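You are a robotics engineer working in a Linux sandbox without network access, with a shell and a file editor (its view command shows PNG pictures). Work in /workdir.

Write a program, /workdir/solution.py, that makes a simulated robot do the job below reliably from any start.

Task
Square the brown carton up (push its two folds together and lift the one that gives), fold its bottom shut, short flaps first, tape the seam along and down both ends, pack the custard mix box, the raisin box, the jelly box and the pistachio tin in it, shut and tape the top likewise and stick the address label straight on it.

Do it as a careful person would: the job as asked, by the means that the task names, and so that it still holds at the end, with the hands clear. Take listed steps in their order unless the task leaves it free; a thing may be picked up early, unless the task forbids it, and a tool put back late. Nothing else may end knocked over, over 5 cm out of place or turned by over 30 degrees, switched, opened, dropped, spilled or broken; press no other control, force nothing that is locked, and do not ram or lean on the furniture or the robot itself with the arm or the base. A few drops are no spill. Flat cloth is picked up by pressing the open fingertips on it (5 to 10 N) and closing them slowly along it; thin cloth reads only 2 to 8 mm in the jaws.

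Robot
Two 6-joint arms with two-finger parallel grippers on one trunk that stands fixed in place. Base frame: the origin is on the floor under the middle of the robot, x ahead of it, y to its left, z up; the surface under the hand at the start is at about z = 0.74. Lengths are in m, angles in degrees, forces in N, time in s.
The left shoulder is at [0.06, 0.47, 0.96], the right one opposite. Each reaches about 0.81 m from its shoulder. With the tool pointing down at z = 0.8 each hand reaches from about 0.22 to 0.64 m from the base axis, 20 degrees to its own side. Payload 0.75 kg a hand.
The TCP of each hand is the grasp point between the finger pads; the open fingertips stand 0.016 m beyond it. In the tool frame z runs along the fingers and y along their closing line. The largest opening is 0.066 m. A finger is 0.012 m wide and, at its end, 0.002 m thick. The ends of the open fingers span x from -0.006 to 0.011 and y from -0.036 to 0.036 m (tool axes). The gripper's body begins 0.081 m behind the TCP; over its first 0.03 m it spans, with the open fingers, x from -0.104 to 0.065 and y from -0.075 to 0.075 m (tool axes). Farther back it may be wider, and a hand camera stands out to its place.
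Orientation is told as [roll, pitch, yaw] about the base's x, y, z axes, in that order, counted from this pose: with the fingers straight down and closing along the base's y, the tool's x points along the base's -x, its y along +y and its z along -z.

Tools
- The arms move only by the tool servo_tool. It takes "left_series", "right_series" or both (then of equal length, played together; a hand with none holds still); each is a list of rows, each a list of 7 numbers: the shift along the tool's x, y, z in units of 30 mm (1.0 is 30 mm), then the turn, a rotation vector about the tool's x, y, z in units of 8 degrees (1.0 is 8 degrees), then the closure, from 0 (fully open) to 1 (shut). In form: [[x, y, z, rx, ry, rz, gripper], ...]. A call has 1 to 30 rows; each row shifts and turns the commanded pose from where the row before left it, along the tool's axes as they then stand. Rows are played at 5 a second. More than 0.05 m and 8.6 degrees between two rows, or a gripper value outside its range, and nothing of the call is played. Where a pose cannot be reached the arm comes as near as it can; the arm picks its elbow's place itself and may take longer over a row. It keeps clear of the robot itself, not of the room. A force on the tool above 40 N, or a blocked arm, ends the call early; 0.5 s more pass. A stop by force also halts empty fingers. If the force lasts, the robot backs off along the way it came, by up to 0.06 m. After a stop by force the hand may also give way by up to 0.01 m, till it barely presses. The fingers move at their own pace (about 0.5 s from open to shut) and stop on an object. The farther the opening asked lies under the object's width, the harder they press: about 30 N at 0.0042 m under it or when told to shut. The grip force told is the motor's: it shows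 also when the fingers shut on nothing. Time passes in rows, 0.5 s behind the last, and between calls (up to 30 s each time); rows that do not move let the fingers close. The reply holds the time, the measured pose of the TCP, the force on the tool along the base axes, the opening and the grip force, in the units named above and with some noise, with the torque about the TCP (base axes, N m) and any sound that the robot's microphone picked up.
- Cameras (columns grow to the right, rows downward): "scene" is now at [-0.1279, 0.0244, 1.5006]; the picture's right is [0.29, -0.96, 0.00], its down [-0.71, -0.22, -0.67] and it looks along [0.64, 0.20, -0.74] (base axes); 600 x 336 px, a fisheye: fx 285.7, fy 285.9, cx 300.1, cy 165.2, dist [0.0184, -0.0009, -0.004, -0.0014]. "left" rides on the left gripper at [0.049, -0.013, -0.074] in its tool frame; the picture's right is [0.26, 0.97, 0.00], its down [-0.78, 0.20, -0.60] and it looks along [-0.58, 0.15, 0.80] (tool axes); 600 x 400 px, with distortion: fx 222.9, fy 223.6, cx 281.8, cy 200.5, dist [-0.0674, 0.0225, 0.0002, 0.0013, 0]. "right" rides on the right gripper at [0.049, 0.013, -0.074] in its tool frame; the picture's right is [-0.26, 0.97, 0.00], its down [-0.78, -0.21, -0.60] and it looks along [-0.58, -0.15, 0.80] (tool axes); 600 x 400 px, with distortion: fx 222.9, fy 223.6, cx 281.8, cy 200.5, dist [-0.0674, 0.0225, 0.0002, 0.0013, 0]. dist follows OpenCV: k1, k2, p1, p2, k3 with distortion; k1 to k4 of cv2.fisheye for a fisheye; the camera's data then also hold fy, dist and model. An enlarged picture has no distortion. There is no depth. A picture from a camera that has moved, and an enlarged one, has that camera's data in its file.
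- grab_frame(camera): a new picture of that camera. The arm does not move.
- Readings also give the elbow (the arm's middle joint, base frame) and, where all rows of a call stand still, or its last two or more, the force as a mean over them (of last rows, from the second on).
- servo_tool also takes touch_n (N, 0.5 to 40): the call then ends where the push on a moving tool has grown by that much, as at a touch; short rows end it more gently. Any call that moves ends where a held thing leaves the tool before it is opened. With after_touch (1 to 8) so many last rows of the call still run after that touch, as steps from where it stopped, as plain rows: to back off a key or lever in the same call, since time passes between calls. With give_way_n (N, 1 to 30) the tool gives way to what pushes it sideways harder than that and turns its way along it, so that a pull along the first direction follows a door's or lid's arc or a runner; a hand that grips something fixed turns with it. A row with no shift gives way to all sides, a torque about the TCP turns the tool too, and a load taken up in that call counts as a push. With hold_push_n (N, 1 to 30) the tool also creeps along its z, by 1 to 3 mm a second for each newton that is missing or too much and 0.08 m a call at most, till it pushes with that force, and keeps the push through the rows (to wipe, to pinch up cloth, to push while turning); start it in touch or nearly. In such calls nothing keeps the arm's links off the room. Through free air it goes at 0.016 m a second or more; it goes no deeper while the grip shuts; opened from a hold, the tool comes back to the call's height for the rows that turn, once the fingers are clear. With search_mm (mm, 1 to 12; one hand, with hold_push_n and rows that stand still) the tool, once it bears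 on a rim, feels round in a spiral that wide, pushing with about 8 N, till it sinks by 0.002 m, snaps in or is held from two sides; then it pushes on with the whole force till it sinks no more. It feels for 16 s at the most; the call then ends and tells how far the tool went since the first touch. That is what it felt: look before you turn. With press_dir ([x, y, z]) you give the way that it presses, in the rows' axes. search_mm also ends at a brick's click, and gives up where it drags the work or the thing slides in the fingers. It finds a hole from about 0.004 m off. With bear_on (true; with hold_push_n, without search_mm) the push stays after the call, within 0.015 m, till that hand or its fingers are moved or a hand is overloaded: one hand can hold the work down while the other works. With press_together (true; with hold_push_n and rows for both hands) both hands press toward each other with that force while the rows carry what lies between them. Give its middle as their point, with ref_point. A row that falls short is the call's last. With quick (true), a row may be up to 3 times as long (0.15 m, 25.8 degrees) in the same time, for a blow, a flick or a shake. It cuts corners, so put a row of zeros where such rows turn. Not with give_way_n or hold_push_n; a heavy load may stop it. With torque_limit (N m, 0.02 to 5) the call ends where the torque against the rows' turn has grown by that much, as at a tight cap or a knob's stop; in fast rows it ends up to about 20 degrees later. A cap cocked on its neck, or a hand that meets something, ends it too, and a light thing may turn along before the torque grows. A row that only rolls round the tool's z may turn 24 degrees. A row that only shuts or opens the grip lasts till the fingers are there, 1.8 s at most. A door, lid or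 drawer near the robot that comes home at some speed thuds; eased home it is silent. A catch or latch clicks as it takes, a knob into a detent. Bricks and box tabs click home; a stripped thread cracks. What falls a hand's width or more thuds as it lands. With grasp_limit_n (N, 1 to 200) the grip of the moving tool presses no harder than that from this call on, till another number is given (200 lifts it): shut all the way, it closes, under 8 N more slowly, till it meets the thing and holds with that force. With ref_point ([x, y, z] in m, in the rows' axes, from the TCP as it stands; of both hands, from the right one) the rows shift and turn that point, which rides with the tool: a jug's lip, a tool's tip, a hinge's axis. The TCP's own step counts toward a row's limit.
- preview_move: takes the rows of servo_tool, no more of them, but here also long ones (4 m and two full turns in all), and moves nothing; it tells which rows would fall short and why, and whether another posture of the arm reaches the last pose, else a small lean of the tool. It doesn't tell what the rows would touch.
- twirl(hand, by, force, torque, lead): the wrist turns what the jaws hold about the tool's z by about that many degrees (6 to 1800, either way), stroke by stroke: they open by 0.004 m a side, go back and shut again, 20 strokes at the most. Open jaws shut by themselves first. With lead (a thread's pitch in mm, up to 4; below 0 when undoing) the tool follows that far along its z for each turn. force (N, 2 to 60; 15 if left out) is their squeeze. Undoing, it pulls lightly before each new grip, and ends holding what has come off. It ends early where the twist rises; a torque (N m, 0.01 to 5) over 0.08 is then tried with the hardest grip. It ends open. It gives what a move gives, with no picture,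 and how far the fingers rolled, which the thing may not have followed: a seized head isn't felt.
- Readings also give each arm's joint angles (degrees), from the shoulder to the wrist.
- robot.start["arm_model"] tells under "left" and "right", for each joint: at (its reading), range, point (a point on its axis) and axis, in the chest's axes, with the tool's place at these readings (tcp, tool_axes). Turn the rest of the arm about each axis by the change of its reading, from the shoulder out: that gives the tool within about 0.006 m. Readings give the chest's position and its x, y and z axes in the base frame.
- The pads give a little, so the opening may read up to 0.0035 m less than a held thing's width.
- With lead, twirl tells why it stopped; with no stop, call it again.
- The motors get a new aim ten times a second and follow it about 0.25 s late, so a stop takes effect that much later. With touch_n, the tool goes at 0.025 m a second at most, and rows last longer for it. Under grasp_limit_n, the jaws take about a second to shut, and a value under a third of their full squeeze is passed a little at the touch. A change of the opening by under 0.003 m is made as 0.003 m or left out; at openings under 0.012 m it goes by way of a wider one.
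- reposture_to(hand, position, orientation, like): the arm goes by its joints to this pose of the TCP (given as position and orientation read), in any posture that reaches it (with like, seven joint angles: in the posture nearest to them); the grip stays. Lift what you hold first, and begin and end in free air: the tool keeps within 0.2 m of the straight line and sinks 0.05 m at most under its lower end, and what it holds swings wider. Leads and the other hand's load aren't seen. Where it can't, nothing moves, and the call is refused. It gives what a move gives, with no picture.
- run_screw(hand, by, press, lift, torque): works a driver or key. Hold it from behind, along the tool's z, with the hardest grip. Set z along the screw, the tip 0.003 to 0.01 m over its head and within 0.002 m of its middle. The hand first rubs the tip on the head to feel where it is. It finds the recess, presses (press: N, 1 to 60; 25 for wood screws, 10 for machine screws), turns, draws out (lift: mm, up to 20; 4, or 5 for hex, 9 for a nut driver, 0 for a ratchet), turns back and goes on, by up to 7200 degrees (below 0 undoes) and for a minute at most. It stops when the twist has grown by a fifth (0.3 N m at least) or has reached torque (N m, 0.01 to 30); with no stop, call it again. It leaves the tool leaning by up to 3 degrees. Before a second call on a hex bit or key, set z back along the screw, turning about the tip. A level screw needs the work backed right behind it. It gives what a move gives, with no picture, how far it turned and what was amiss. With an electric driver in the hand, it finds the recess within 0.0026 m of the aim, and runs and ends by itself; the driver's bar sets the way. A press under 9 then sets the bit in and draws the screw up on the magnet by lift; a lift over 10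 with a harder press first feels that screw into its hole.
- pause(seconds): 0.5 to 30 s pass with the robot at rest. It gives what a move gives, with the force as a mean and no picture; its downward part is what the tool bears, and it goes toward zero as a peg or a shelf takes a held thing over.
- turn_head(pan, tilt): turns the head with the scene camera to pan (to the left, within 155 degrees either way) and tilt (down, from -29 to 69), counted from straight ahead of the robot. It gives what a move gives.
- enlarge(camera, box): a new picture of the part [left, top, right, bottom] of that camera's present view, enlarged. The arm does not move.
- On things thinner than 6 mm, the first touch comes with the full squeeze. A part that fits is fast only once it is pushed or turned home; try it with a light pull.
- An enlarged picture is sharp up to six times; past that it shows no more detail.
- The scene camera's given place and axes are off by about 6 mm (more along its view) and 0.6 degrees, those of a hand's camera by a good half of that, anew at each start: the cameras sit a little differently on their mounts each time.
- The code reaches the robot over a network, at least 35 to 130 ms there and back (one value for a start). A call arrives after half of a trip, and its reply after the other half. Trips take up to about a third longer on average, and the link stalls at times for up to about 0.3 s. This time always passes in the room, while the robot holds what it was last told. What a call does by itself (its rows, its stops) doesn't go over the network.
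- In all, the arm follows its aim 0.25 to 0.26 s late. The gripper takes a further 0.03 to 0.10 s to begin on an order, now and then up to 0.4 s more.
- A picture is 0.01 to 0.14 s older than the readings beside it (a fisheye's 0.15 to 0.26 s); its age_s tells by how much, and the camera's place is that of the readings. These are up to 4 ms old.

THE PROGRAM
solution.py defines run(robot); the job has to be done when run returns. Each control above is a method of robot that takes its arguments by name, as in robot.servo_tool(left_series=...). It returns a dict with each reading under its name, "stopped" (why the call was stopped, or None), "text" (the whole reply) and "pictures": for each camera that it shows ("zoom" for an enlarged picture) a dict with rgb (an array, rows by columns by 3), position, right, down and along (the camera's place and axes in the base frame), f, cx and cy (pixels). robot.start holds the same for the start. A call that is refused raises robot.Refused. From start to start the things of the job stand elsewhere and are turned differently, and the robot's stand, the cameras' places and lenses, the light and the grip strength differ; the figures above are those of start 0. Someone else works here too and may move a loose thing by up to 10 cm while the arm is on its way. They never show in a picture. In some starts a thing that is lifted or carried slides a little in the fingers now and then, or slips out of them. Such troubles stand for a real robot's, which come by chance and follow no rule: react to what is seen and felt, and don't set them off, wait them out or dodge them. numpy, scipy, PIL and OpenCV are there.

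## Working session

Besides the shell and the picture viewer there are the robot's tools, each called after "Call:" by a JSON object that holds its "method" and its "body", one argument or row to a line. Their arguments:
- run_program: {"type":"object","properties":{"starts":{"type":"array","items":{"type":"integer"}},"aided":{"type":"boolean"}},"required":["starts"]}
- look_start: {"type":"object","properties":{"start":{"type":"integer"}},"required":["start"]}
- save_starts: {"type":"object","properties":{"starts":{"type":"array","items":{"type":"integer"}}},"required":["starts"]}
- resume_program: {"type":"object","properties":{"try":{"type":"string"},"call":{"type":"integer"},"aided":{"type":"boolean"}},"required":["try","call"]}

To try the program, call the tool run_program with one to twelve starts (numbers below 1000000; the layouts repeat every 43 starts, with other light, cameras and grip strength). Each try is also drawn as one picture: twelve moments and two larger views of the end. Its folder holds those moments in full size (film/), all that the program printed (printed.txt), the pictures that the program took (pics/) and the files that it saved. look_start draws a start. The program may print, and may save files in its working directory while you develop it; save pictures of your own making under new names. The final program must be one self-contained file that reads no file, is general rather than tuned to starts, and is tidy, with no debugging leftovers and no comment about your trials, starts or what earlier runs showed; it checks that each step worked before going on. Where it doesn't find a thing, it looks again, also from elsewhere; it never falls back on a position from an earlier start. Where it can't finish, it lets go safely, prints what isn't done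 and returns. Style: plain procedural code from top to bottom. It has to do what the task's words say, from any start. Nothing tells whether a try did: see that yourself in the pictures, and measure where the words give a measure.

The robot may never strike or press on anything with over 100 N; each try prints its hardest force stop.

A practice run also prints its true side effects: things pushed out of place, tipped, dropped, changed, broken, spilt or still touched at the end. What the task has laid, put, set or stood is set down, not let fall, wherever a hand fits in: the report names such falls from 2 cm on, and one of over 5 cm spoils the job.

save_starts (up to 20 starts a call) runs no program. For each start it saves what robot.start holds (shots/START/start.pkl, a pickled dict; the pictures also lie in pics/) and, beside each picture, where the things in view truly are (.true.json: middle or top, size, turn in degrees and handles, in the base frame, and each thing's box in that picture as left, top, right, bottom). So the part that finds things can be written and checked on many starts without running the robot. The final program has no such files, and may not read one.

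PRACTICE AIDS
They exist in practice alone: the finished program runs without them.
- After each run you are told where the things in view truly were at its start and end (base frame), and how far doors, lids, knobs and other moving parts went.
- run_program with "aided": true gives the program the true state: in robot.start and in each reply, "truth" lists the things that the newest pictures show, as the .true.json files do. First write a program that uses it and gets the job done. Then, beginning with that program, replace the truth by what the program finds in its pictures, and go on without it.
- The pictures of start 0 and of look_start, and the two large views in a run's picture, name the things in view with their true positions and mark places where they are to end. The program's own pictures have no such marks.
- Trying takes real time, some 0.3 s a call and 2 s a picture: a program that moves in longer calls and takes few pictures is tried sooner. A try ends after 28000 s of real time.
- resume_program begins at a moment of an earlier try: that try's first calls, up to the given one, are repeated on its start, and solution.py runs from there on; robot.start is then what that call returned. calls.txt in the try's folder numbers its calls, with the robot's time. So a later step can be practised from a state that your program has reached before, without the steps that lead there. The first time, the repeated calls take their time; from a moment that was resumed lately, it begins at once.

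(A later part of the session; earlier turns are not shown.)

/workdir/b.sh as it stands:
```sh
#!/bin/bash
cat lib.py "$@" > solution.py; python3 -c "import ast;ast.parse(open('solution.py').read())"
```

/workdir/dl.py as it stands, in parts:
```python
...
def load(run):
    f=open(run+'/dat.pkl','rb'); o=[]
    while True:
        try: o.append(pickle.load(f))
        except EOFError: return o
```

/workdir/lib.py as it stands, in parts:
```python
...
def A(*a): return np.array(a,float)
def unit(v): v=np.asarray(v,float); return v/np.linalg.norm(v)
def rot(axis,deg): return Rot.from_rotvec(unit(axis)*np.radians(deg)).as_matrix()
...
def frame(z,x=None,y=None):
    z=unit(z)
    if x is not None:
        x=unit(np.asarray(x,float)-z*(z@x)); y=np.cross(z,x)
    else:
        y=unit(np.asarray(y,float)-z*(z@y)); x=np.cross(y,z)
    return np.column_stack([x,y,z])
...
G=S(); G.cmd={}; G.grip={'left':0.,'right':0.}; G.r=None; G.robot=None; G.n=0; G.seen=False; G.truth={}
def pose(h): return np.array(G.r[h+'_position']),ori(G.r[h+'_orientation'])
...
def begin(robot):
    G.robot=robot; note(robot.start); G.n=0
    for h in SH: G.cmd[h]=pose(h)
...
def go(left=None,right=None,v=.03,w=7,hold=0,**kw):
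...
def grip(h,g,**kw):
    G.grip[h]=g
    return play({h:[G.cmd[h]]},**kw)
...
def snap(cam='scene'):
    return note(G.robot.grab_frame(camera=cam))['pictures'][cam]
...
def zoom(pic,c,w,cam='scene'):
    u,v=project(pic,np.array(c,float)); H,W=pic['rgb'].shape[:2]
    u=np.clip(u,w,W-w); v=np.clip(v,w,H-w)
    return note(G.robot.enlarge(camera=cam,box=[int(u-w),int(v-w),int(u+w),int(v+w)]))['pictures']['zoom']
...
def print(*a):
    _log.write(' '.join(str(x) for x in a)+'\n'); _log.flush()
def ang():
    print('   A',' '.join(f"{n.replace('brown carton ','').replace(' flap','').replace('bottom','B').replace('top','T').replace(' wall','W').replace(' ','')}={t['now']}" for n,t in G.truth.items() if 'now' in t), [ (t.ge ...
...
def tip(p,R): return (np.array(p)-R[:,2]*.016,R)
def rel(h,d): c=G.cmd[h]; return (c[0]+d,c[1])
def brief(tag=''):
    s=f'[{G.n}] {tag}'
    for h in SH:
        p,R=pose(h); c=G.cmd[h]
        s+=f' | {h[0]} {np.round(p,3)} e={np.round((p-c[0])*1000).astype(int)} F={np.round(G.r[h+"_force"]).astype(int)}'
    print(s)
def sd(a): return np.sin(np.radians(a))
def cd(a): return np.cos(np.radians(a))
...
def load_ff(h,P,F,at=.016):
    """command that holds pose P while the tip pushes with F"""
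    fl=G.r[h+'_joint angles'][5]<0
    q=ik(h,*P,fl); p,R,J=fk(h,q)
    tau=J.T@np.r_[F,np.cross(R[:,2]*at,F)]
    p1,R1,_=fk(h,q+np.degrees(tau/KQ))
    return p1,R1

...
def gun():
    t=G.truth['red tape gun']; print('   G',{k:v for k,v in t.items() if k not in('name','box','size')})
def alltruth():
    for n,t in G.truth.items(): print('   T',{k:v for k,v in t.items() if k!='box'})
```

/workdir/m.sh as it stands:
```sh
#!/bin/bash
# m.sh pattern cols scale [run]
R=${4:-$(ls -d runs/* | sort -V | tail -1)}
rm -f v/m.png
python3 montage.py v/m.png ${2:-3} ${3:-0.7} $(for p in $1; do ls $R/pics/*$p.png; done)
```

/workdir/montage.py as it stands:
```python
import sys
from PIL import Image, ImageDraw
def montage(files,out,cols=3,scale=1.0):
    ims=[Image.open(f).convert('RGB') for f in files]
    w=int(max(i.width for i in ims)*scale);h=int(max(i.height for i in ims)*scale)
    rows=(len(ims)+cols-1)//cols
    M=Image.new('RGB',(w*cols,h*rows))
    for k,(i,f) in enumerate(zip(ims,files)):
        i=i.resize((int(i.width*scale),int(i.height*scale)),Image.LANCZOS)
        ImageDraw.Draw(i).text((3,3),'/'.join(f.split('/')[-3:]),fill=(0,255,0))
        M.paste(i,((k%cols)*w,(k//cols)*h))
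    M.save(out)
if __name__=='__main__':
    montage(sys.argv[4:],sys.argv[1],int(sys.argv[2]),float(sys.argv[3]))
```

```bash
cd /workdir && R=$(ls -d runs/* | sort -V | tail -1); cat $R/log.txt; ./m.sh "[1-9]?_right [1-9]?_zoom" 3 0.6; cat $R/calls.txt | tr '\n' ';'
```

```text
[8]  | l [0.301 0.25  0.997] e=[ 1  0 -3] F=[ 1 -1  0] | r [ 0.404 -0.468  0.765] e=[-1  4 -1] F=[-2  0  3]
[9] t=12.2 gripped
   l p=[0.3014 0.2496 0.9973] e=[ 1.4 -0.4 -2.7] er=[ 0.4  0.1 -0.1] F=[1.6, -1.2, -0.2] gap=0.066 ff=0.0 q=[42, -4, 107, 0, 78, 42]
   r p=[ 0.4059 -0.4661  0.7658] e=[ 0.6  5.6 -0.8] er=[ 0.7 -0.1  1. ] F=[-0.3, 0.1, 1.3] gap=0.0217 ff=32.3 q=[-4, 20, 145, 157, 21, -171]
   G {'centre': [0.47, -0.444, 0.769], 'yaw': 8.0, 'tilt': 0, 'foot_top_z': [0.74, 0.798], 'handles': [[0.38, -0.475, 0.769]]}
[11] t=15.1 lifted
   l p=[0.3013 0.2497 0.9975] e=[ 1.3 -0.3 -2.5] er=[ 0.4  0.1 -0.1] F=[1.9, -1.8, 0.1] gap=0.066 ff=0.1 q=[42, -5, 107, 0, 78, 42]
   r p=[ 0.3983 -0.4678  0.9018] e=[ -7.    3.9 -14.8] er=[1.1 2.1 0.7] F=[1.0, 0.0, -7.7] gap=0.0217 ff=33.1 q=[-5, -10, 141, 26, 20, -37]
   G {'centre': [0.467, -0.444, 0.877], 'yaw': 8.0, 'tilt': 26, 'foot_top_z': [0.782, 0.973], 'handles': [[0.386, -0.473, 0.918]]}
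[  62.2913   48.1261   38.9099  -60.1935  101.5235 -121.9732]
time_s: 19.2
left_position: [0.3013, 0.2497, 0.9975]
left_orientation: [0.4, 0.1, -0.1]
left_force: [2.0, -1.3, 0.3]
left_torque: [0.0, 0.03, 0.0]
left_finger_gap: 0.066
left_finger_force: 0.0
left_joint angles: [42.5, -4.6, 0.0, 107.4, -0.2, 77.5, 42.5]
left_elbow: [0.0861, 0.446, 1.264]
right_posi
[15] t=20.6 hang
   l p=[0.3012 0.2497 0.9975] e=[ 1.2 -0.3 -2.5] er=[ 0.4  0.1 -0.1] F=[1.8, -1.3, -0.4] gap=0.066 ff=0.1 q=[43, -5, 107, 0, 78, 42]
   r p=[ 0.4559 -0.0818  1.0289] e=[-0.  -0.5 -3. ] er=[ 0.1 -0.1 -0.5] F=[1.5, 2.7, -6.6] gap=0.0217 ff=33.1 q=[62, 48, 39, -60, 102, -121]
   G {'centre': [0.443, -0.131, 0.967], 'yaw': -94.0, 'tilt': 97, 'foot_top_z': [0.8, 1.134], 'handles': [[0.451, -0.071, 1.041]]}
1 2.6 s servo_tool;2 4.3 s turn_head;3 4.4 s grab_frame;4 4.5 s grab_frame;5 8.1 s servo_tool;6 9.1 s servo_tool;7 9.2 s grab_frame;8 11.0 s servo_tool;9 12.2 s servo_tool;10 12.3 s grab_frame;11 15.1 s servo_tool;12 15.2 s grab_frame;13 15.3 s enlarge;14 19.2 s reposture_to;15 20.6 s servo_tool;16 20.7 s grab_frame;17 20.8 s grab_frame;18 20.9 s enlarge;
```

View /workdir/v/m.png

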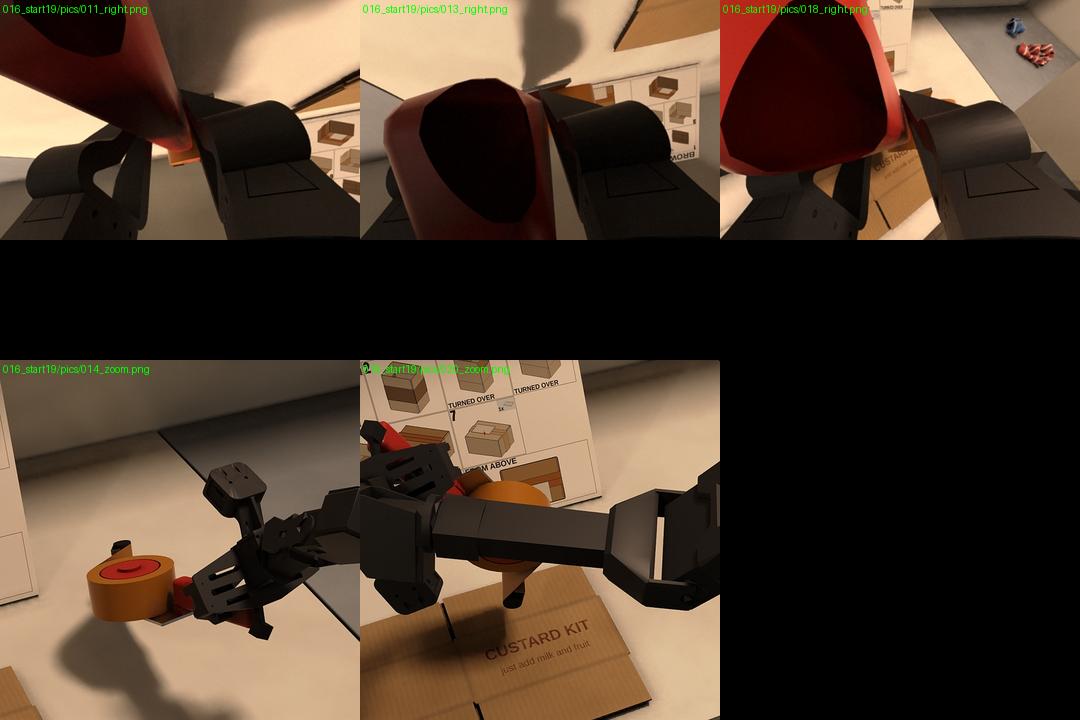

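```bash
cd /workdir && cat >> lib.py <<'E'
def resume(robot,gl=0,gr=0):
    begin(robot); G.grip.update(left=gl,right=gr)
def say(r):
    std=('time_s','left_','right_','chest','head','pictures','text','truth','stopped')
    o={k:v for k,v in r.items() if not k.startswith(std)}
    if o: print('   R',o)
def gunpose():
    t=G.truth['red tape gun']; c=A(*t['centre']); d=unit(c-A(*t['handles'][0]))
    best=None
    for a in np.arange(0,360,.5):
        n=rot(d,a)@unit(np.cross(d,X+Y*.1)); gx=rot(n,-10.3)@d
        e=abs(np.degrees(np.arccos(n[2]))-t['tilt'])+(0 if n@pose('right')[1]@G.gz>0 else 999)
        if best is None or e<best[0]: best=(e,np.column_stack([gx,np.cross(n,gx),n]))
    return c,best[1]
E
cat > g2.py <<'E'
def run(robot):
    resume(robot,0,1); G.gz=A(-.5,0,-.5)
    RL=frame(-Y*sd(35)-Z*cd(35),x=Y)
    go(left=[(A(.42,.1,.95),RL),(A(.42,-.02,.83),RL)],right=rel('right',A(0,-.07,0)),hold=2)
    p=snap(); snap('left'); c,M=gunpose(); print(c,M); gun()
    t=A(cd(85),sd(85),0)
    tipp=c+M@A(.145,-.03,0); print(tipp)
    def obs(tag):
        q=snap('left'); c,M=gunpose(); tp=c+M@A(.145,-.03,0); zoom(q,tp,70,'left'); brief(f'{tag} {tp} gz={M[:,2]}'); say(G.r)
    go(right=rel('right',Z*(.749+.008+.03-tipp[2])),hold=2); obs('above')
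    go(right=rel('right',-Z*.05),v=.005,touch_n=5); obs('touch')
    go(right=rel('right',t*.05),v=.008,hold=1); obs('50')
    go(right=rel('right',t*.05),v=.008,hold=1); obs('100')
    go(right=rel('right',Z*.04),v=.008,hold=1); obs('up')
    p=snap(); zoom(p,[.42,-.2,.78],70); alltruth()
E
./b.sh g2.py
```

```text
(no output)
```

Call:
{"method": "resume_program", "body": {
  "try": "016_start19",
  "call": 18,
  "aided": true
}}

```text
start 19: the program crashed; ended at 35 s after 13 calls; force stops 0; side effects: kit gun is still touched; picture: runs/017_start19/film.png
truly, at the start (base frame, m): brown carton middle [0.397, -0.025, 0.742], turned -90.0 degrees; custard mix box middle [0.288, 0.195, 0.771], turned -87.0 degrees; brown carton inside top [0.35, -0.025, 0.818], turned -90.0 degrees; raisin box middle [0.398, 0.19, 0.765], turned -87.0 degrees; jelly box middle [0.398, 0.31, 0.764], turned -3.0 degrees; pistachio tin middle [0.288, 0.32, 0.771], turned -90.0 degrees; address label middle [0.572, 0.2, 0.815], turned -90.0 degrees; brown carton left bottom flap middle [0.31, 0.005, 0.748], turned to 0.0 degrees (shut 90.0, open 0.0); brown carton front bottom flap middle [0.306, -0.025, 0.742], turned to 0.0 degrees (shut 90.0, open 0.0); brown carton left wall middle [0.397, 0.005, 0.748], turned to 2.0 degrees (shut 90.0, open 0.0); brown carton back bottom flap middle [0.306, -0.175, 0.751], turned to 0.0 degrees (shut 90.0, open 0.0); brown carton back wall middle [0.397, -0.175, 0.751], turned to 178.0 degrees (shut 90.0, open 0.0); brown carton left top flap middle [0.485, 0.005, 0.748], turned to 0.0 degrees (shut 90.0, open 0.0); brown carton front top flap middle [0.489, -0.025, 0.742], turned to 0.0 degrees (shut 90.0, open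 0.0); brown carton back top flap middle [0.489, -0.175, 0.751], turned to 0.0 degrees (shut 90.0, open 0.0); goods board middle [0.348, 0.25, 0.745], turned -90.0 degrees
truly, at the end (base frame, m): custard mix box middle [0.288, 0.195, 0.771], turned -87.0 degrees; brown carton inside top [0.35, -0.025, 0.818], turned -90.0 degrees; raisin box middle [0.398, 0.19, 0.765], turned -87.0 degrees; jelly box middle [0.398, 0.31, 0.764], turned -3.0 degrees; pistachio tin middle [0.288, 0.32, 0.771], turned -90.0 degrees; address label middle [0.572, 0.2, 0.815], turned -90.0 degrees; brown carton left top flap middle [0.485, 0.005, 0.748], turned to 0.0 degrees (shut 90.0, open 0.0); brown carton left wall middle [0.398, 0.005, 0.748], turned to 2.0 degrees (shut 90.0, open 0.0); brown carton front top flap middle [0.489, -0.025, 0.742], turned to 0.0 degrees (shut 90.0, open 0.0); red tape gun middle [0.472, -0.132, 0.928], turned -95.0 degrees; brown carton left bottom flap middle [0.31, 0.005, 0.748], turned to 0.0 degrees (shut 90.0, open 0.0); brown carton front bottom flap middle [0.306, -0.025, 0.742], turned to -0.0 degrees (shut 90.0, open 0.0); brown carton back top flap middle [0.489, -0.175, 0.751], turned to 0.4 degrees (shut 90.0, open 0.0); brown carton back wall middle [0.397, -0.175, 0.751], turned to 178.0 degrees (shut 90.0, open 0.0); brown carton back bottom flap middle [0.306, -0.175, 0.751], turned to 0.0 degrees (shut 90.0, open 0.0); label feeder middle [0.598, 0.2, 0.777], turned -90.0 degrees
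truly, parts that move: brown carton left bottom flap turns from 90 (shut) to 0 (open) degrees: 0 at the start, 0 to 0 on the way, 0 at the end; brown carton front bottom flap turns from 90 (shut) to 0 (open) degrees: 0 at the start, 0 to 0 on the way, -0 at the end; brown carton left wall turns from 90 (shut) to 0 (open) degrees: 2 at the start, 2 to 2 on the way, 2 at the end; brown carton back bottom flap turns from 90 (shut) to 0 (open) degrees: 0 at the start, 0 to 0 on the way, 0 at the end; brown carton back wall turns from 90 (shut) to 0 (open) degrees: 178 at the start, 178 to 178 on the way, 178 at the end; brown carton left top flap turns from 90 (shut) to 0 (open) degrees: 0 at the start, 0 to 0 on the way, 0 at the end; brown carton front top flap turns from 90 (shut) to 0 (open) degrees: 0 at the start, 0 to 0 on the way, 0 at the end; brown carton back top flap turns from 90 (shut) to 0 (open) degrees: 0 at the start, 0 to 0.4 on the way, 0.4 at the end
Traceback (most recent call last):
  File "solution.py", line 212, in run
    go(right=rel('right',t*.05),v=.008,hold=1); obs('100')
    ~~^^^^^^^^^^^^^^^^^^^^^^^^^^^^^^^^^^^^^^^^
  File "solution.py", line 83, in go
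    return play(P,**kw)
  File "solution.py", line 67, in play
    if short: print('SHORT',G.n,short); raise RuntimeError('short')
                                        ^^^^^^^^^^^^^^^^^^^^^^^^^^^
RuntimeError: short
```

```bash
cd /workdir && R=$(ls -d runs/* | sort -V | tail -1); grep -v "carton\|box\|tin\|board\|label" $R/log.txt; ./m.sh "_zoom" 3 0.6
```

```text
[ 0.443 -0.202  0.975] [[-0.0382 -0.3193 -0.9469]
 [-0.4809 -0.8248  0.2975]
 [-0.876   0.4667 -0.1221]]
   G {'centre': [0.443, -0.202, 0.975], 'yaw': -94.0, 'tilt': 97, 'foot_top_z': [0.808, 1.143], 'handles': [[0.452, -0.143, 1.049]]}
[ 0.447 -0.247  0.834]
[6] above [ 0.4508 -0.243   0.8009] gz=[-0.9436  0.3008 -0.1387] | l [ 0.42  -0.02   0.835] e=[-1  0  5] F=[-3  4  1] | r [ 0.456 -0.155  1.008] e=[ 0 -3 26] F=[ 0  1 -3]
   R {"right joints allow a turn about the tool's z of": [280.0, -60.0]}
STOP 7 stopped in row 6 (right hand): the force on the tool changed by as much as was asked (hand on the other arm); the commanded pose now lies on the row's line, as far along as the tool got
[9] touch [ 0.452  -0.235   0.7807] gz=[-0.9355  0.3241 -0.1404] | l [ 0.421 -0.017  0.828] e=[ 1  3 -2] F=[ 1  0 -1] | r [ 0.456 -0.153  0.989] e=[0 0 0] F=[-1 -2 -2]
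   R {"right joints allow a turn about the tool's z of": [270.0, -70.0]}
[12] 50 [ 0.4557 -0.1891  0.7829] gz=[-0.9384  0.3164 -0.1389] | l [ 0.42  -0.016  0.826] e=[ 0  3 -4] F=[-1  1 -2] | r [ 0.46  -0.106  0.992] e=[-1 -3  2] F=[-3 -7 -2]
   R {"right joints allow a turn about the tool's z of": [280.0, -60.0]}
SHORT 13 [('right hand out of reach, approached as far as the arm can', 'row 7 (row 7: the arm would meet the other arm; short by 0.006 m and 0.0 degrees)')]
```

View /workdir/v/m.png

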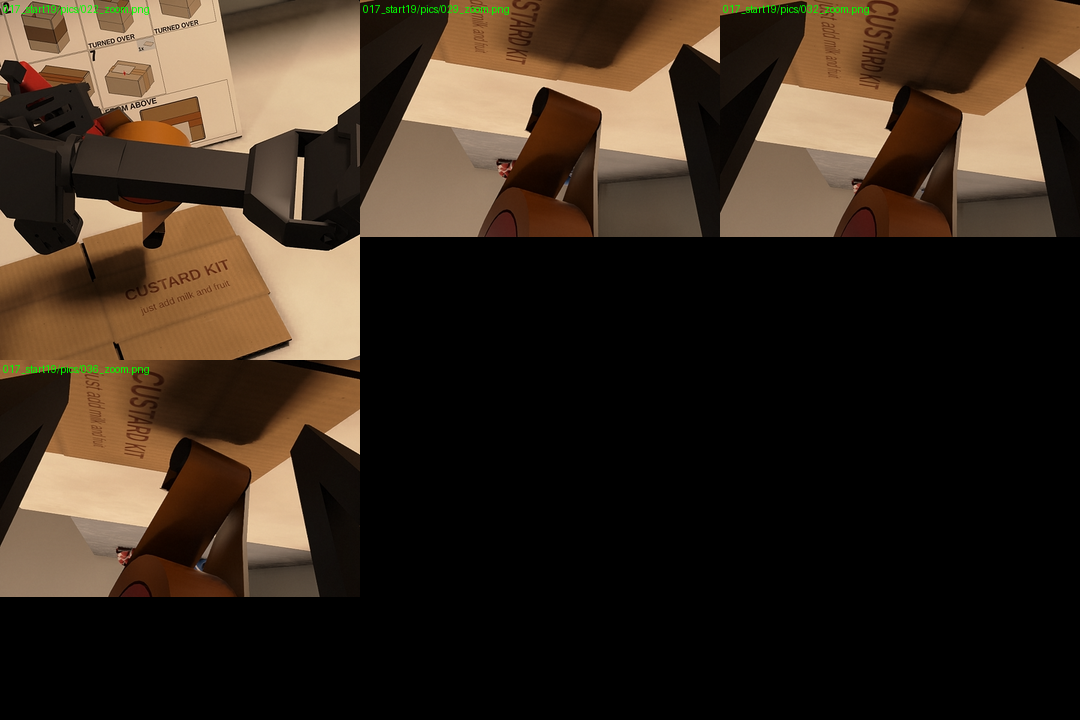

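```bash
cd /workdir && sed -i "s/go(left=\[(A(.42,.1,.95),RL),(A(.42,-.02,.83),RL)\]/go(left=[(A(.40,.15,.95),RL),(A(.40,.09,.82),RL)]/; s/zoom(q,tp,70,'left')/zoom(q,tp,50,'left')/" g2.py && sed -i "s/std=('time_s',/std=('right joints','left joints','time_s',/" lib.py && ./b.sh g2.py && python3 - <<'E'
s=open('montage.py').read()
s=s.replace("    w=int(max(","""    import json,os
    for k,f in enumerate(files):
        j=f[:-4]+'.json'
        if os.path.exists(j):
            d=json.load(open(j))
            if d.get('down',[0,0,-1])[2]>0.2: ims[k]=ims[k].rotate(180)
    w=int(max(""",1)
open('montage.py','w').write(s)
E
cat > m.sh <<'E'
#!/bin/bash
# m.sh pattern cols scale [skip] [run]
R=${5:-$(ls -d runs/* | sort -V | tail -1)}
rm -f v/m.png
python3 montage.py v/m.png ${2:-3} ${3:-0.7} $(for p in $1; do ls $R/pics/*$p.png; done | sort | tail -n +$((${4:-0}+1)))
E
cat > l.sh <<'E'
#!/bin/bash
R=$(ls -d runs/* | sort -V | tail -1); cat $R/log.txt
E
chmod +x l.sh; cat runs/017*/pics/029_zoom.json
```

```text
{"position": [0.4072, 0.0619, 0.8677], "right": [0.9674, 0.2087, -0.1435], "down": [0.2022, -0.2961, 0.9335], "along": [0.1523, -0.9321, -0.3287], "f": 621.1, "cx": 325.6, "cy": 125.1, "age_s": 0.048}
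```

Call:
{"method": "resume_program", "body": {
  "try": "016_start19",
  "call": 18,
  "aided": true
}}

```text
start 19: the program crashed; ended at 36 s after 15 calls; force stops 0; side effects: kit gun is still touched; picture: runs/018_start19/film.png
truly, at the start (base frame, m): brown carton middle [0.397, -0.025, 0.742], turned -90.0 degrees; custard mix box middle [0.288, 0.195, 0.771], turned -87.0 degrees; brown carton inside top [0.35, -0.025, 0.818], turned -90.0 degrees; raisin box middle [0.398, 0.19, 0.765], turned -87.0 degrees; jelly box middle [0.398, 0.31, 0.764], turned -3.0 degrees; pistachio tin middle [0.288, 0.32, 0.771], turned -90.0 degrees; address label middle [0.572, 0.2, 0.815], turned -90.0 degrees; brown carton left bottom flap middle [0.31, 0.005, 0.748], turned to 0.0 degrees (shut 90.0, open 0.0); brown carton front bottom flap middle [0.306, -0.025, 0.742], turned to 0.0 degrees (shut 90.0, open 0.0); brown carton left wall middle [0.397, 0.005, 0.748], turned to 2.0 degrees (shut 90.0, open 0.0); brown carton back bottom flap middle [0.306, -0.175, 0.751], turned to 0.0 degrees (shut 90.0, open 0.0); brown carton back wall middle [0.397, -0.175, 0.751], turned to 178.0 degrees (shut 90.0, open 0.0); brown carton left top flap middle [0.485, 0.005, 0.748], turned to 0.0 degrees (shut 90.0, open 0.0); brown carton front top flap middle [0.489, -0.025, 0.742], turned to 0.0 degrees (shut 90.0, open 0.0); brown carton back top flap middle [0.489, -0.175, 0.751], turned to 0.0 degrees (shut 90.0, open 0.0); goods board middle [0.348, 0.25, 0.745], turned -90.0 degrees
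truly, at the end (base frame, m): brown carton middle [0.398, -0.025, 0.742], turned -90.0 degrees; custard mix box middle [0.288, 0.195, 0.771], turned -87.0 degrees; brown carton inside top [0.35, -0.025, 0.819], turned -90.0 degrees; raisin box middle [0.398, 0.19, 0.765], turned -87.0 degrees; jelly box middle [0.398, 0.31, 0.764], turned -3.0 degrees; pistachio tin middle [0.288, 0.32, 0.771], turned -90.0 degrees; address label middle [0.572, 0.2, 0.815], turned -90.0 degrees; red tape gun middle [0.458, -0.106, 0.914], turned -92.0 degrees; brown carton left wall middle [0.398, 0.005, 0.748], turned to 2.0 degrees (shut 90.0, open 0.0); brown carton left top flap middle [0.485, 0.005, 0.748], turned to 0.0 degrees (shut 90.0, open 0.0); brown carton left bottom flap middle [0.31, 0.005, 0.748], turned to 0.0 degrees (shut 90.0, open 0.0); brown carton front top flap middle [0.489, -0.025, 0.742], turned to 0.0 degrees (shut 90.0, open 0.0); brown carton front bottom flap middle [0.306, -0.025, 0.742], turned to -0.0 degrees (shut 90.0, open 0.0); goods board middle [0.348, 0.25, 0.745], turned -90.0 degrees; label feeder middle [0.598, 0.2, 0.777], turned -90.0 degrees; brown carton back top flap middle [0.489, -0.175, 0.751], turned to 0.4 degrees (shut 90.0, open 0.0)
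truly, parts that move: brown carton left bottom flap turns from 90 (shut) to 0 (open) degrees: 0 at the start, 0 to 0 on the way, 0 at the end; brown carton front bottom flap turns from 90 (shut) to 0 (open) degrees: 0 at the start, 0 to 0 on the way, -0 at the end; brown carton left wall turns from 90 (shut) to 0 (open) degrees: 2 at the start, 2 to 2 on the way, 2 at the end; brown carton back bottom flap turns from 90 (shut) to 0 (open) degrees: 0 at the start, 0 to 0 on the way, 0 at the end; brown carton back wall turns from 90 (shut) to 0 (open) degrees: 178 at the start, 178 to 178 on the way, 178 at the end; brown carton left top flap turns from 90 (shut) to 0 (open) degrees: 0 at the start, 0 to 0 on the way, 0 at the end; brown carton front top flap turns from 90 (shut) to 0 (open) degrees: 0 at the start, 0 to 0 on the way, 0 at the end; brown carton back top flap turns from 90 (shut) to 0 (open) degrees: 0 at the start, 0 to 0.4 on the way, 0.4 at the end
Traceback (most recent call last):
  File "solution.py", line 213, in run
    go(right=rel('right',Z*.04),v=.008,hold=1); obs('up')
    ~~^^^^^^^^^^^^^^^^^^^^^^^^^^^^^^^^^^^^^^^^
  File "solution.py", line 83, in go
    return play(P,**kw)
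  File "solution.py", line 60, in play
    for h,P in paths.items(): check(h,P)
                              ~~~~~^^^^^
  File "solution.py", line 178, in check
    if c[0] is None: print('UNREACHABLE',h,k,p); raise RuntimeError('unreachable')
                                                 ^^^^^^^^^^^^^^^^^^^^^^^^^^^^^^^^^
RuntimeError: unreachable
```

```bash
cd /workdir && ./l.sh | grep -v "carton\|box\|tin\|board\|label"; ./m.sh "_zoom" 3 0.6 1
```

```text
[ 0.443 -0.202  0.975] [[-0.039  -0.3116 -0.9494]
 [-0.4876 -0.8234  0.2902]
 [-0.8722  0.4743 -0.1198]]
   G {'centre': [0.443, -0.202, 0.975], 'yaw': -94.0, 'tilt': 97, 'foot_top_z': [0.808, 1.142], 'handles': [[0.452, -0.142, 1.049]]}
[ 0.4467 -0.248   0.8343]
[6] above [ 0.4507 -0.2439  0.8012] gz=[-0.9434  0.3005 -0.1403] | l [0.399 0.09  0.826] e=[-1  0  6] F=[-2  3  1] | r [ 0.456 -0.155  1.007] e=[ 0 -3 25] F=[ 0  1 -3]
STOP 7 stopped in row 9 (right hand): the force on the tool changed by as much as was asked; the commanded pose now lies on the row's line, as far along as the tool got
[9] touch [ 0.4524 -0.2459  0.7695] gz=[-0.9461  0.293  -0.1383] | l [0.4   0.09  0.826] e=[0 0 6] F=[1 0 1] | r [ 0.458 -0.154  0.974] e=[0 0 0] F=[1 2 0]
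[12] 50 [ 0.4583 -0.2009  0.7718] gz=[-0.9459  0.2927 -0.14  ] | l [0.4   0.09  0.826] e=[0 0 6] F=[ 0 -1  0] | r [ 0.464 -0.108  0.976] e=[ 1 -4  2] F=[-3 -6 -1]
[15] 100 [ 0.4659 -0.1496  0.7727] gz=[-0.9519  0.2738 -0.1374] | l [0.4   0.09  0.825] e=[0 0 5] F=[0 0 0] | r [ 0.469 -0.058  0.977] e=[ 2 -3  2] F=[-4 -9 -1]
UNREACHABLE right 3 [ 0.467  -0.0545  1.0063]
```

View /workdir/v/m.png

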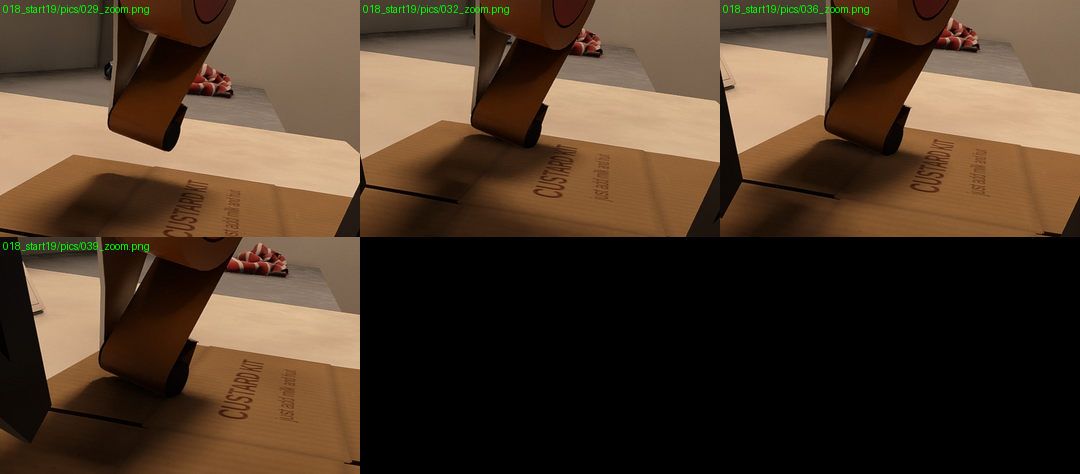

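```bash
cd /workdir && cat > tail.py <<'E'
_run=run
def run(robot):
    import traceback
    try: _run(robot)
    except Exception: print(traceback.format_exc()[-700:])
    if not getattr(G,'keep',0): robot.turn_head(pan=150,tilt=-20)
E
cat > b.sh <<'E'
#!/bin/bash
cat lib.py "$@" tail.py > solution.py; python3 -c "import ast;ast.parse(open('solution.py').read())"
E
cat > g2.py <<'E'
def run(robot):
    resume(robot,0,1); G.gz=A(-.5,0,-.5)
    RL=frame(-Y*sd(35)-Z*cd(35),x=Y)
    go(left=[(A(.36,.15,.95),RL),(A(.36,.07,.84),RL)],right=rel('right',A(-.05,-.085,0)),hold=2)
    p=snap(); snap('left'); c,M=gunpose()
    tl=A(.145,-.03,0); t=A(cd(75),sd(75),0)
    P,R=pose('right'); Tg=(M.T@(c+M@tl-P),M.T@R)
    def gp(roll,tilt):
        x=-Z*cd(tilt)+t*sd(tilt); z=-np.cross(t,Z); N=np.column_stack([x,np.cross(z,x),z])
        return roll-N@Tg[0],N@Tg[1]
    def obs(tag):
        q=snap('left'); c,M=gunpose(); tp=c+M@tl; zoom(q,tp-t*.02,50,'left'); brief(f'{tag} {tp} gz={M[:,2]} gx={M[:,0]}'); say(G.r)
    s=A(.385,-.26,.76)
    go(right=gp(s+Z*.03,-25),hold=2); brief()
    go(right=load_ff('right',gp(s,-25),-Z*6),v=.006,hold=2); obs('press')
    go(right=load_ff('right',gp(s+t*.05,-25),-Z*6),v=.008,hold=1); obs('50')
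    go(right=load_ff('right',gp(s+t*.10,-25),-Z*6),v=.008,hold=1); obs('100')
    go(right=gp(s+t*.10+Z*.05,-25),v=.008,hold=1); obs('up')
    p=snap(); zoom(p,[.42,-.2,.78],70); print(list(G.truth))
E
./b.sh g2.py
```

```text
(no output)
```

Call:
{"method": "resume_program", "body": {
  "try": "016_start19",
  "call": 18,
  "aided": true
}}

```text
start 19: the program ran to its end; ended at 41 s after 19 calls; force stops 0; side effects: kit gun is still touched; picture: runs/019_start19/film.png
truly, at the start (base frame, m): brown carton middle [0.397, -0.025, 0.742], turned -90.0 degrees; custard mix box middle [0.288, 0.195, 0.771], turned -87.0 degrees; brown carton inside top [0.35, -0.025, 0.818], turned -90.0 degrees; raisin box middle [0.398, 0.19, 0.765], turned -87.0 degrees; jelly box middle [0.398, 0.31, 0.764], turned -3.0 degrees; pistachio tin middle [0.288, 0.32, 0.771], turned -90.0 degrees; address label middle [0.572, 0.2, 0.815], turned -90.0 degrees; brown carton left bottom flap middle [0.31, 0.005, 0.748], turned to 0.0 degrees (shut 90.0, open 0.0); brown carton front bottom flap middle [0.306, -0.025, 0.742], turned to 0.0 degrees (shut 90.0, open 0.0); brown carton left wall middle [0.397, 0.005, 0.748], turned to 2.0 degrees (shut 90.0, open 0.0); brown carton back bottom flap middle [0.306, -0.175, 0.751], turned to 0.0 degrees (shut 90.0, open 0.0); brown carton back wall middle [0.397, -0.175, 0.751], turned to 178.0 degrees (shut 90.0, open 0.0); brown carton left top flap middle [0.485, 0.005, 0.748], turned to 0.0 degrees (shut 90.0, open 0.0); brown carton front top flap middle [0.489, -0.025, 0.742], turned to 0.0 degrees (shut 90.0, open 0.0); brown carton back top flap middle [0.489, -0.175, 0.751], turned to 0.0 degrees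 (shut 90.0, open 0.0); goods board middle [0.348, 0.25, 0.745], turned -90.0 degrees
truly, at the end (base frame, m): brown carton middle [0.398, -0.025, 0.742], turned -90.0 degrees; brown carton inside top [0.35, -0.025, 0.818], turned -90.0 degrees; raisin box middle [0.398, 0.19, 0.765], turned -87.0 degrees; address label middle [0.572, 0.2, 0.815], turned -90.0 degrees; red tape gun middle [0.423, -0.131, 0.961], turned -104.0 degrees; brown carton left wall middle [0.398, 0.005, 0.748], turned to 2.0 degrees (shut 90.0, open 0.0); brown carton left bottom flap middle [0.31, 0.005, 0.748], turned to 0.0 degrees (shut 90.0, open 0.0); brown carton front bottom flap middle [0.306, -0.025, 0.742], turned to -0.0 degrees (shut 90.0, open 0.0); brown carton left top flap middle [0.485, 0.005, 0.748], turned to 0.0 degrees (shut 90.0, open 0.0); brown carton front top flap middle [0.489, -0.025, 0.742], turned to 0.0 degrees (shut 90.0, open 0.0); goods board middle [0.348, 0.25, 0.745], turned -90.0 degrees; brown carton back wall middle [0.397, -0.175, 0.751], turned to 178.0 degrees (shut 90.0, open 0.0); brown carton back bottom flap middle [0.306, -0.175, 0.751], turned to 0.0 degrees (shut 90.0, open 0.0); label feeder middle [0.598, 0.2, 0.777], turned -90.0 degrees; brown carton back top flap middle [0.489, -0.175, 0.751], turned to 0.4 degrees (shut 90.0, open 0.0); brown carton right bottom flap middle [0.31, -0.205, 0.744], turned to -0.0 degrees (shut 90.0, open 0.0)
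truly, parts that move: brown carton left bottom flap turns from 90 (shut) to 0 (open) degrees: 0 at the start, 0 to 0 on the way, 0 at the end; brown carton front bottom flap turns from 90 (shut) to 0 (open) degrees: 0 at the start, 0 to 0 on the way, -0 at the end; brown carton left wall turns from 90 (shut) to 0 (open) degrees: 2 at the start, 2 to 2 on the way, 2 at the end; brown carton back bottom flap turns from 90 (shut) to 0 (open) degrees: 0 at the start, 0 to 0 on the way, 0 at the end; brown carton back wall turns from 90 (shut) to 0 (open) degrees: 178 at the start, 178 to 178 on the way, 178 at the end; brown carton left top flap turns from 90 (shut) to 0 (open) degrees: 0 at the start, 0 to 0 on the way, 0 at the end; brown carton front top flap turns from 90 (shut) to 0 (open) degrees: 0 at the start, 0 to 0 on the way, 0 at the end; brown carton back top flap turns from 90 (shut) to 0 (open) degrees: 0 at the start, 0 to 0.4 on the way, 0.4 at the end
```

```bash
cd /workdir && ./l.sh; ./m.sh "_zoom" 3 0.6 1
```

```text
[4]  | l [0.359 0.07  0.846] e=[-1  0  6] F=[-2  3  1] | r [ 0.415 -0.185  1.011] e=[ 2 -2 12] F=[ 4  6 -5]
[7] press [ 0.3856 -0.2568  0.7717] gz=[-0.9685  0.249   0.0018] gx=[-0.0984 -0.3762 -0.9213] | l [0.36  0.07  0.846] e=[0 0 6] F=[-2  2  2] | r [ 0.412 -0.186  0.983] e=[ 2 -3 24] F=[ 0  0 -3]
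[10] 50 [ 0.3987 -0.2122  0.7691] gz=[-0.9653  0.2613  0.0024] gx=[-0.1063 -0.3843 -0.9171] | l [0.36  0.07  0.846] e=[0 0 6] F=[-2  2  2] | r [ 0.426 -0.14   0.98 ] e=[ 2 -5 21] F=[-3 -5 -4]
[13] 100 [ 0.4126 -0.1666  0.7696] gz=[-0.9671  0.2543  0.0008] gx=[-0.106  -0.4002 -0.9103] | l [0.36  0.07  0.846] e=[1 0 6] F=[-1  2  0] | r [ 0.439 -0.091  0.98 ] e=[ 3 -4 22] F=[-4 -7 -3]
[16] up [ 0.4166 -0.1625  0.8155] gz=[-0.9645  0.2636 -0.015 ] gx=[-0.0948 -0.3988 -0.9121] | l [0.361 0.07  0.846] e=[1 0 6] F=[-2  1  1] | r [ 0.441 -0.088  1.024] e=[ 1 -1  6] F=[ 1  0 -6]
['brown carton', 'custard mix box', 'brown carton inside', 'raisin box', 'jelly box', 'pistachio tin', 'address label', 'red tape gun', 'goods board', 'brown carton front top flap', 'brown carton left top flap', 'brown carton back top flap', 'brown carton back wall', 'brown carton left wall', 'brown carton left bottom flap', 'brown carton front bottom flap', 'brown carton back bottom flap']
```

View /workdir/v/m.png

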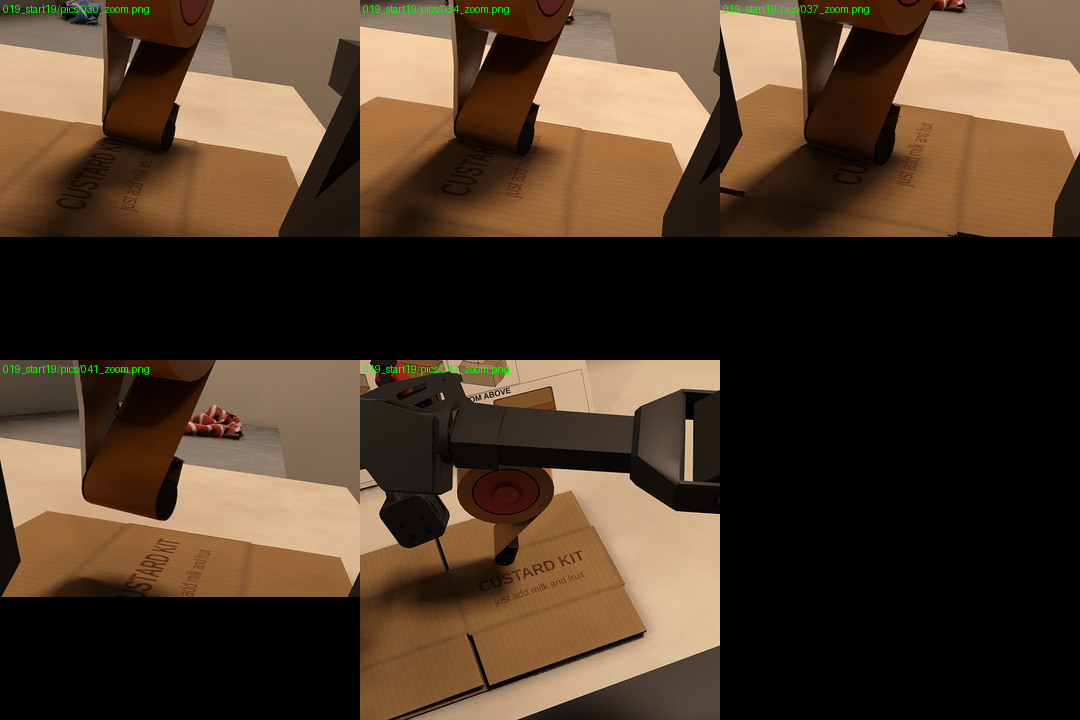

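```bash
cd /workdir && python3 - <<'E'
s=open('g2.py').read()
i=s.index("    go(right=load_ff('right',gp(s,-25)")
s=s[:i]+'''    go(right=gp(s,-25),v=.006,hold=2); obs('near')
    def push(d,n,hold=0):
        R=G.cmd['right'][1]
        r=go(right=rel('right',d),v=.005,hold=hold,hold_push_n=n,press_dir=[float(x) for x in R.T@-Z]); say(r)
    push(0*Z,6,10); obs('press')
    push(t*.05,6); obs('50')
    push(t*.05,10); obs('100')
    go(right=rel('right',Z*.07),v=.008,hold=1); obs('up')
    p=snap(); zoom(p,[.42,-.2,.78],70); print([n for n in G.truth if 'tape' in n])
'''
open('g2.py','w').write(s)
E
./b.sh g2.py
```

```text
(no output)
```

Call:
{"method": "resume_program", "body": {
  "try": "016_start19",
  "call": 18,
  "aided": true
}}

```text
start 19: the program ran to its end; ended at 45 s after 22 calls; force stops 0; side effects: kit gun is still touched; picture: runs/020_start19/film.png
truly, at the start (base frame, m): brown carton middle [0.397, -0.025, 0.742], turned -90.0 degrees; custard mix box middle [0.288, 0.195, 0.771], turned -87.0 degrees; brown carton inside top [0.35, -0.025, 0.818], turned -90.0 degrees; raisin box middle [0.398, 0.19, 0.765], turned -87.0 degrees; jelly box middle [0.398, 0.31, 0.764], turned -3.0 degrees; pistachio tin middle [0.288, 0.32, 0.771], turned -90.0 degrees; address label middle [0.572, 0.2, 0.815], turned -90.0 degrees; brown carton left bottom flap middle [0.31, 0.005, 0.748], turned to 0.0 degrees (shut 90.0, open 0.0); brown carton front bottom flap middle [0.306, -0.025, 0.742], turned to 0.0 degrees (shut 90.0, open 0.0); brown carton left wall middle [0.397, 0.005, 0.748], turned to 2.0 degrees (shut 90.0, open 0.0); brown carton back bottom flap middle [0.306, -0.175, 0.751], turned to 0.0 degrees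 (shut 90.0, open 0.0); brown carton back wall middle [0.397, -0.175, 0.751], turned to 178.0 degrees (shut 90.0, open 0.0); brown carton left top flap middle [0.485, 0.005, 0.748], turned to 0.0 degrees (shut 90.0, open 0.0); brown carton front top flap middle [0.489, -0.025, 0.742], turned to 0.0 degrees (shut 90.0, open 0.0); brown carton back top flap middle [0.489, -0.175, 0.751], turned to 0.0 degrees (shut 90.0, open 0.0); goods board middle [0.348, 0.25, 0.745], turned -90.0 degrees
truly, at the end (base frame, m): brown carton middle [0.398, -0.025, 0.742], turned -90.0 degrees; brown carton inside top [0.35, -0.025, 0.819], turned -90.0 degrees; raisin box middle [0.398, 0.19, 0.765], turned -87.0 degrees; address label middle [0.572, 0.2, 0.815], turned -90.0 degrees; red tape gun middle [0.42, -0.132, 0.948], turned -108.0 degrees; brown carton left wall middle [0.398, 0.005, 0.748], turned to 2.0 degrees (shut 90.0, open 0.0); brown carton left bottom flap middle [0.31, 0.005, 0.748], turned to 0.0 degrees (shut 90.0, open 0.0); brown carton front bottom flap middle [0.306, -0.025, 0.742], turned to -0.0 degrees (shut 90.0, open 0.0); brown carton left top flap middle [0.485, 0.005, 0.748], turned to 0.0 degrees (shut 90.0, open 0.0); brown carton front top flap middle [0.489, -0.025, 0.742], turned to 0.0 degrees (shut 90.0, open 0.0); goods board middle [0.348, 0.25, 0.745], turned -90.0 degrees; brown carton back wall middle [0.397, -0.175, 0.751], turned to 178.0 degrees (shut 90.0, open 0.0); brown carton back bottom flap middle [0.306, -0.175, 0.751], turned to 0.0 degrees (shut 90.0, open 0.0); brown carton back top flap middle [0.489, -0.175, 0.751], turned to 0.4 degrees (shut 90.0, open 0.0); label feeder middle [0.598, 0.2, 0.777], turned -90.0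 degrees; brown carton right bottom flap middle [0.31, -0.205, 0.744], turned to 0.0 degrees (shut 90.0, open 0.0)
truly, parts that move: brown carton left bottom flap turns from 90 (shut) to 0 (open) degrees: 0 at the start, 0 to 0 on the way, 0 at the end; brown carton front bottom flap turns from 90 (shut) to 0 (open) degrees: 0 at the start, 0 to 0 on the way, -0 at the end; brown carton left wall turns from 90 (shut) to 0 (open) degrees: 2 at the start, 2 to 2 on the way, 2 at the end; brown carton back bottom flap turns from 90 (shut) to 0 (open) degrees: 0 at the start, 0 to 0 on the way, 0 at the end; brown carton back wall turns from 90 (shut) to 0 (open) degrees: 178 at the start, 178 to 178 on the way, 178 at the end; brown carton left top flap turns from 90 (shut) to 0 (open) degrees: 0 at the start, 0 to 0 on the way, 0 at the end; brown carton front top flap turns from 90 (shut) to 0 (open) degrees: 0 at the start, 0 to 0 on the way, 0 at the end; brown carton back top flap turns from 90 (shut) to 0 (open) degrees: 0 at the start, 0 to 0.4 on the way, 0.4 at the end
```

```bash
cd /workdir && ./l.sh; ./m.sh "_zoom" 3 0.6 2
```

```text
[4]  | l [0.359 0.07  0.846] e=[-1  0  6] F=[-2  3  1] | r [ 0.415 -0.184  1.011] e=[ 1 -1 12] F=[ 4  6 -5]
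[7] near [ 0.3893 -0.2566  0.7798] gz=[-0.963   0.2692 -0.0151] gx=[-0.0919 -0.3805 -0.9202] | l [0.36  0.07  0.846] e=[0 0 6] F=[-2  2  2] | r [ 0.414 -0.185  0.992] e=[ 0 -2 23] F=[ 0  0 -3]
[10] press [ 0.3932 -0.2565  0.7658] gz=[-0.9662  0.2569 -0.0189] gx=[-0.0832 -0.3806 -0.921 ] | l [0.36  0.07  0.846] e=[0 0 6] F=[-2  0  2] | r [ 0.416 -0.185  0.977] e=[ 3 -2  8] F=[0 2 5]
[13] 50 [ 0.4039 -0.2225  0.7683] gz=[-0.9685  0.2492  0.0013] gx=[-0.1089 -0.4185 -0.9017] | l [0.36  0.07  0.846] e=[ 0 -1  6] F=[-1  1  1] | r [ 0.432 -0.143  0.975] e=[ 6 -8  7] F=[-2 -5  3]
[16] 100 [ 0.4167 -0.1869  0.771 ] gz=[-0.9695  0.2451  0.0011] gx=[-0.1217 -0.4775 -0.8701] | l [0.361 0.069 0.846] e=[ 1 -1  6] F=[-1  1  1] | r [ 0.447 -0.094  0.972] e=[ 8 -8  4] F=[-2 -6  6]
[19] up [ 0.4079 -0.1633  0.8018] gz=[-0.9583  0.2852  0.0187] gx=[-0.1356 -0.3961 -0.9081] | l [0.361 0.069 0.846] e=[ 1 -1  6] F=[-1  0  0] | r [ 0.44  -0.089  1.01 ] e=[  1  -2 -29] F=[ 2  2 -7]
['red tape gun']
```

View /workdir/v/m.png

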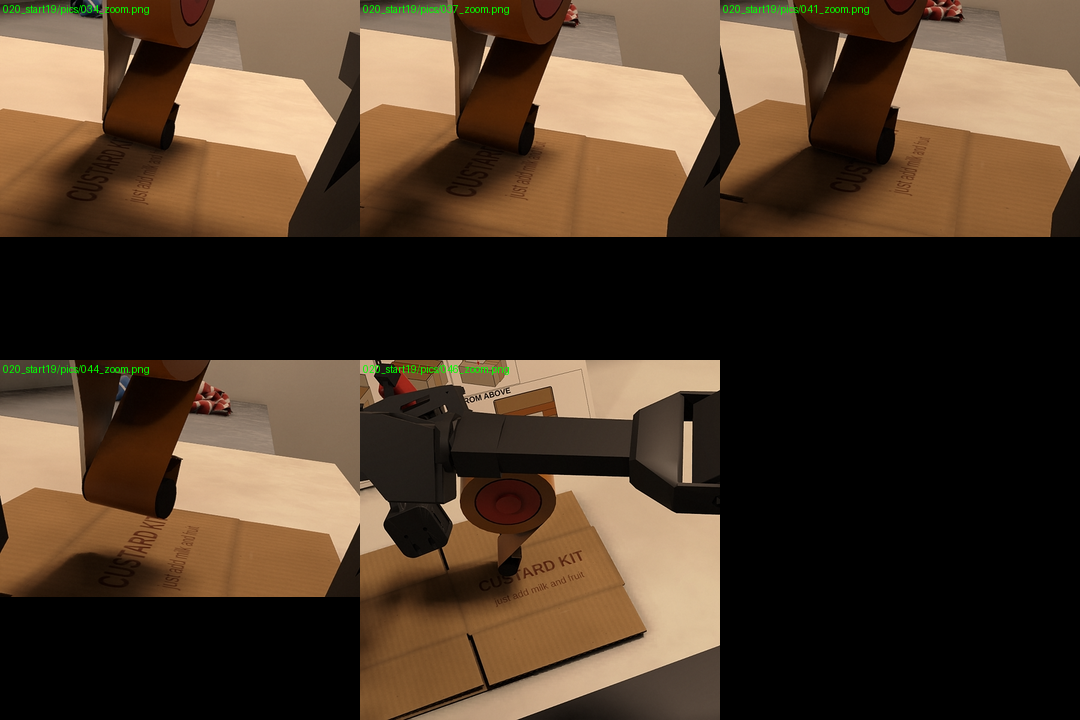

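```bash
cd /workdir && cat > t1.py <<'E'
def T(n): return G.truth['brown carton'+(' '+n if n else '')]
def carton():
    """centre of the wall box, u (to the left wall), top direction"""
    t=T('back top flap') if 'brown carton back top flap' in G.truth else None
    for n in ('back bottom flap','back top flap','front bottom flap','front top flap','left bottom flap','right bottom flap',''):
        if 'brown carton'+(' '+n if n else '') in G.truth: print('   ',n,{k:v for k,v in T(n).items() if k in ('centre','pivot','axis','now','yaw','tilt','size')})
def turn(C0,C1,u,d0,deg,F=6,al=25):
    """C: centre of the walls; d0: grip offset from it"""
    ax=np.cross(u,Z); s=np.sign(deg)
    RL=frame(-u*sd(60)-Z*cd(60),x=-Z); RR0=frame(u*cd(al)-Z*sd(al),x=-Z)
    RR=lambda k: rot(u,deg*(k-.5))@RR0
    G.grip['left']=1; G.grip['right']=0
    def both(C,k,gap,F):
        c=C+rot(u,deg*k)@d0; R=RR(k)
        return dict(left=load_ff('left',tip(c+u*(.109+gap)-RL[:,0]*-.006,RL),-u*F),right=load_ff('right',tip(c-u*(.109+gap)+R[:,0]*.006,R),u*F))
    go(**both(C0+Z*.1,0,.04,0)); go(**both(C0,0,.025,0),hold=1); brief('near')
    go(**both(C0,0,0,F),v=.008,hold=2); brief('squeeze'); ang()
    P={'left':[],'right':[]}
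    for k in np.linspace(0,1,7):
        C=C0+(C1-C0)*k; a=abs(deg)*k
        hz=[C0[2]-.74,C1[2]-.74]
        C[2]=.74+hz[0]*cd(a)+hz[1]*sd(a)+.02
        for h,t in both(C,k,0,F).items(): P[h].append(t)
    go(left=P['left'][:1],right=P['right'][:1],v=.008,hold=1); brief('lift'); ang()
    go(left=P['left'][1:4],right=P['right'][1:4],v=.015,w=5); brief('half'); zoom(G.pic,C0+Z*.05,90); carton()
    go(left=P['left'][4:],right=P['right'][4:],v=.015,w=5,hold=1); brief('turned'); zoom(G.pic,C0+Z*.05,90); carton()
    go(**both(C1-Z*.002,1,0,F),v=.005,hold=2); brief('down')
    go(**both(C1,1,.03,0),v=.01,hold=1); brief('free'); ang()
def run(robot):
    resume(robot,1,1)
    go(right=rel('right',A(0,-.08,.04)))
    G.pic=snap(); carton()
    b=T('back bottom flap'); u=unit(A(*b['axis'])*A(1,1,0)); u*=np.sign(u[1]); ax=np.cross(u,Z)
    C0=A(*b['pivot'])+ax*.053; C0[2]=.74+.079
    C1=C0.copy(); C1[2]=.74+.128
    turn(C0,C1,u,Z*.01,90)
    G.pic=snap(); zoom(G.pic,C1,90); carton()
E
./b.sh t1.py
```

```text
(no output)
```

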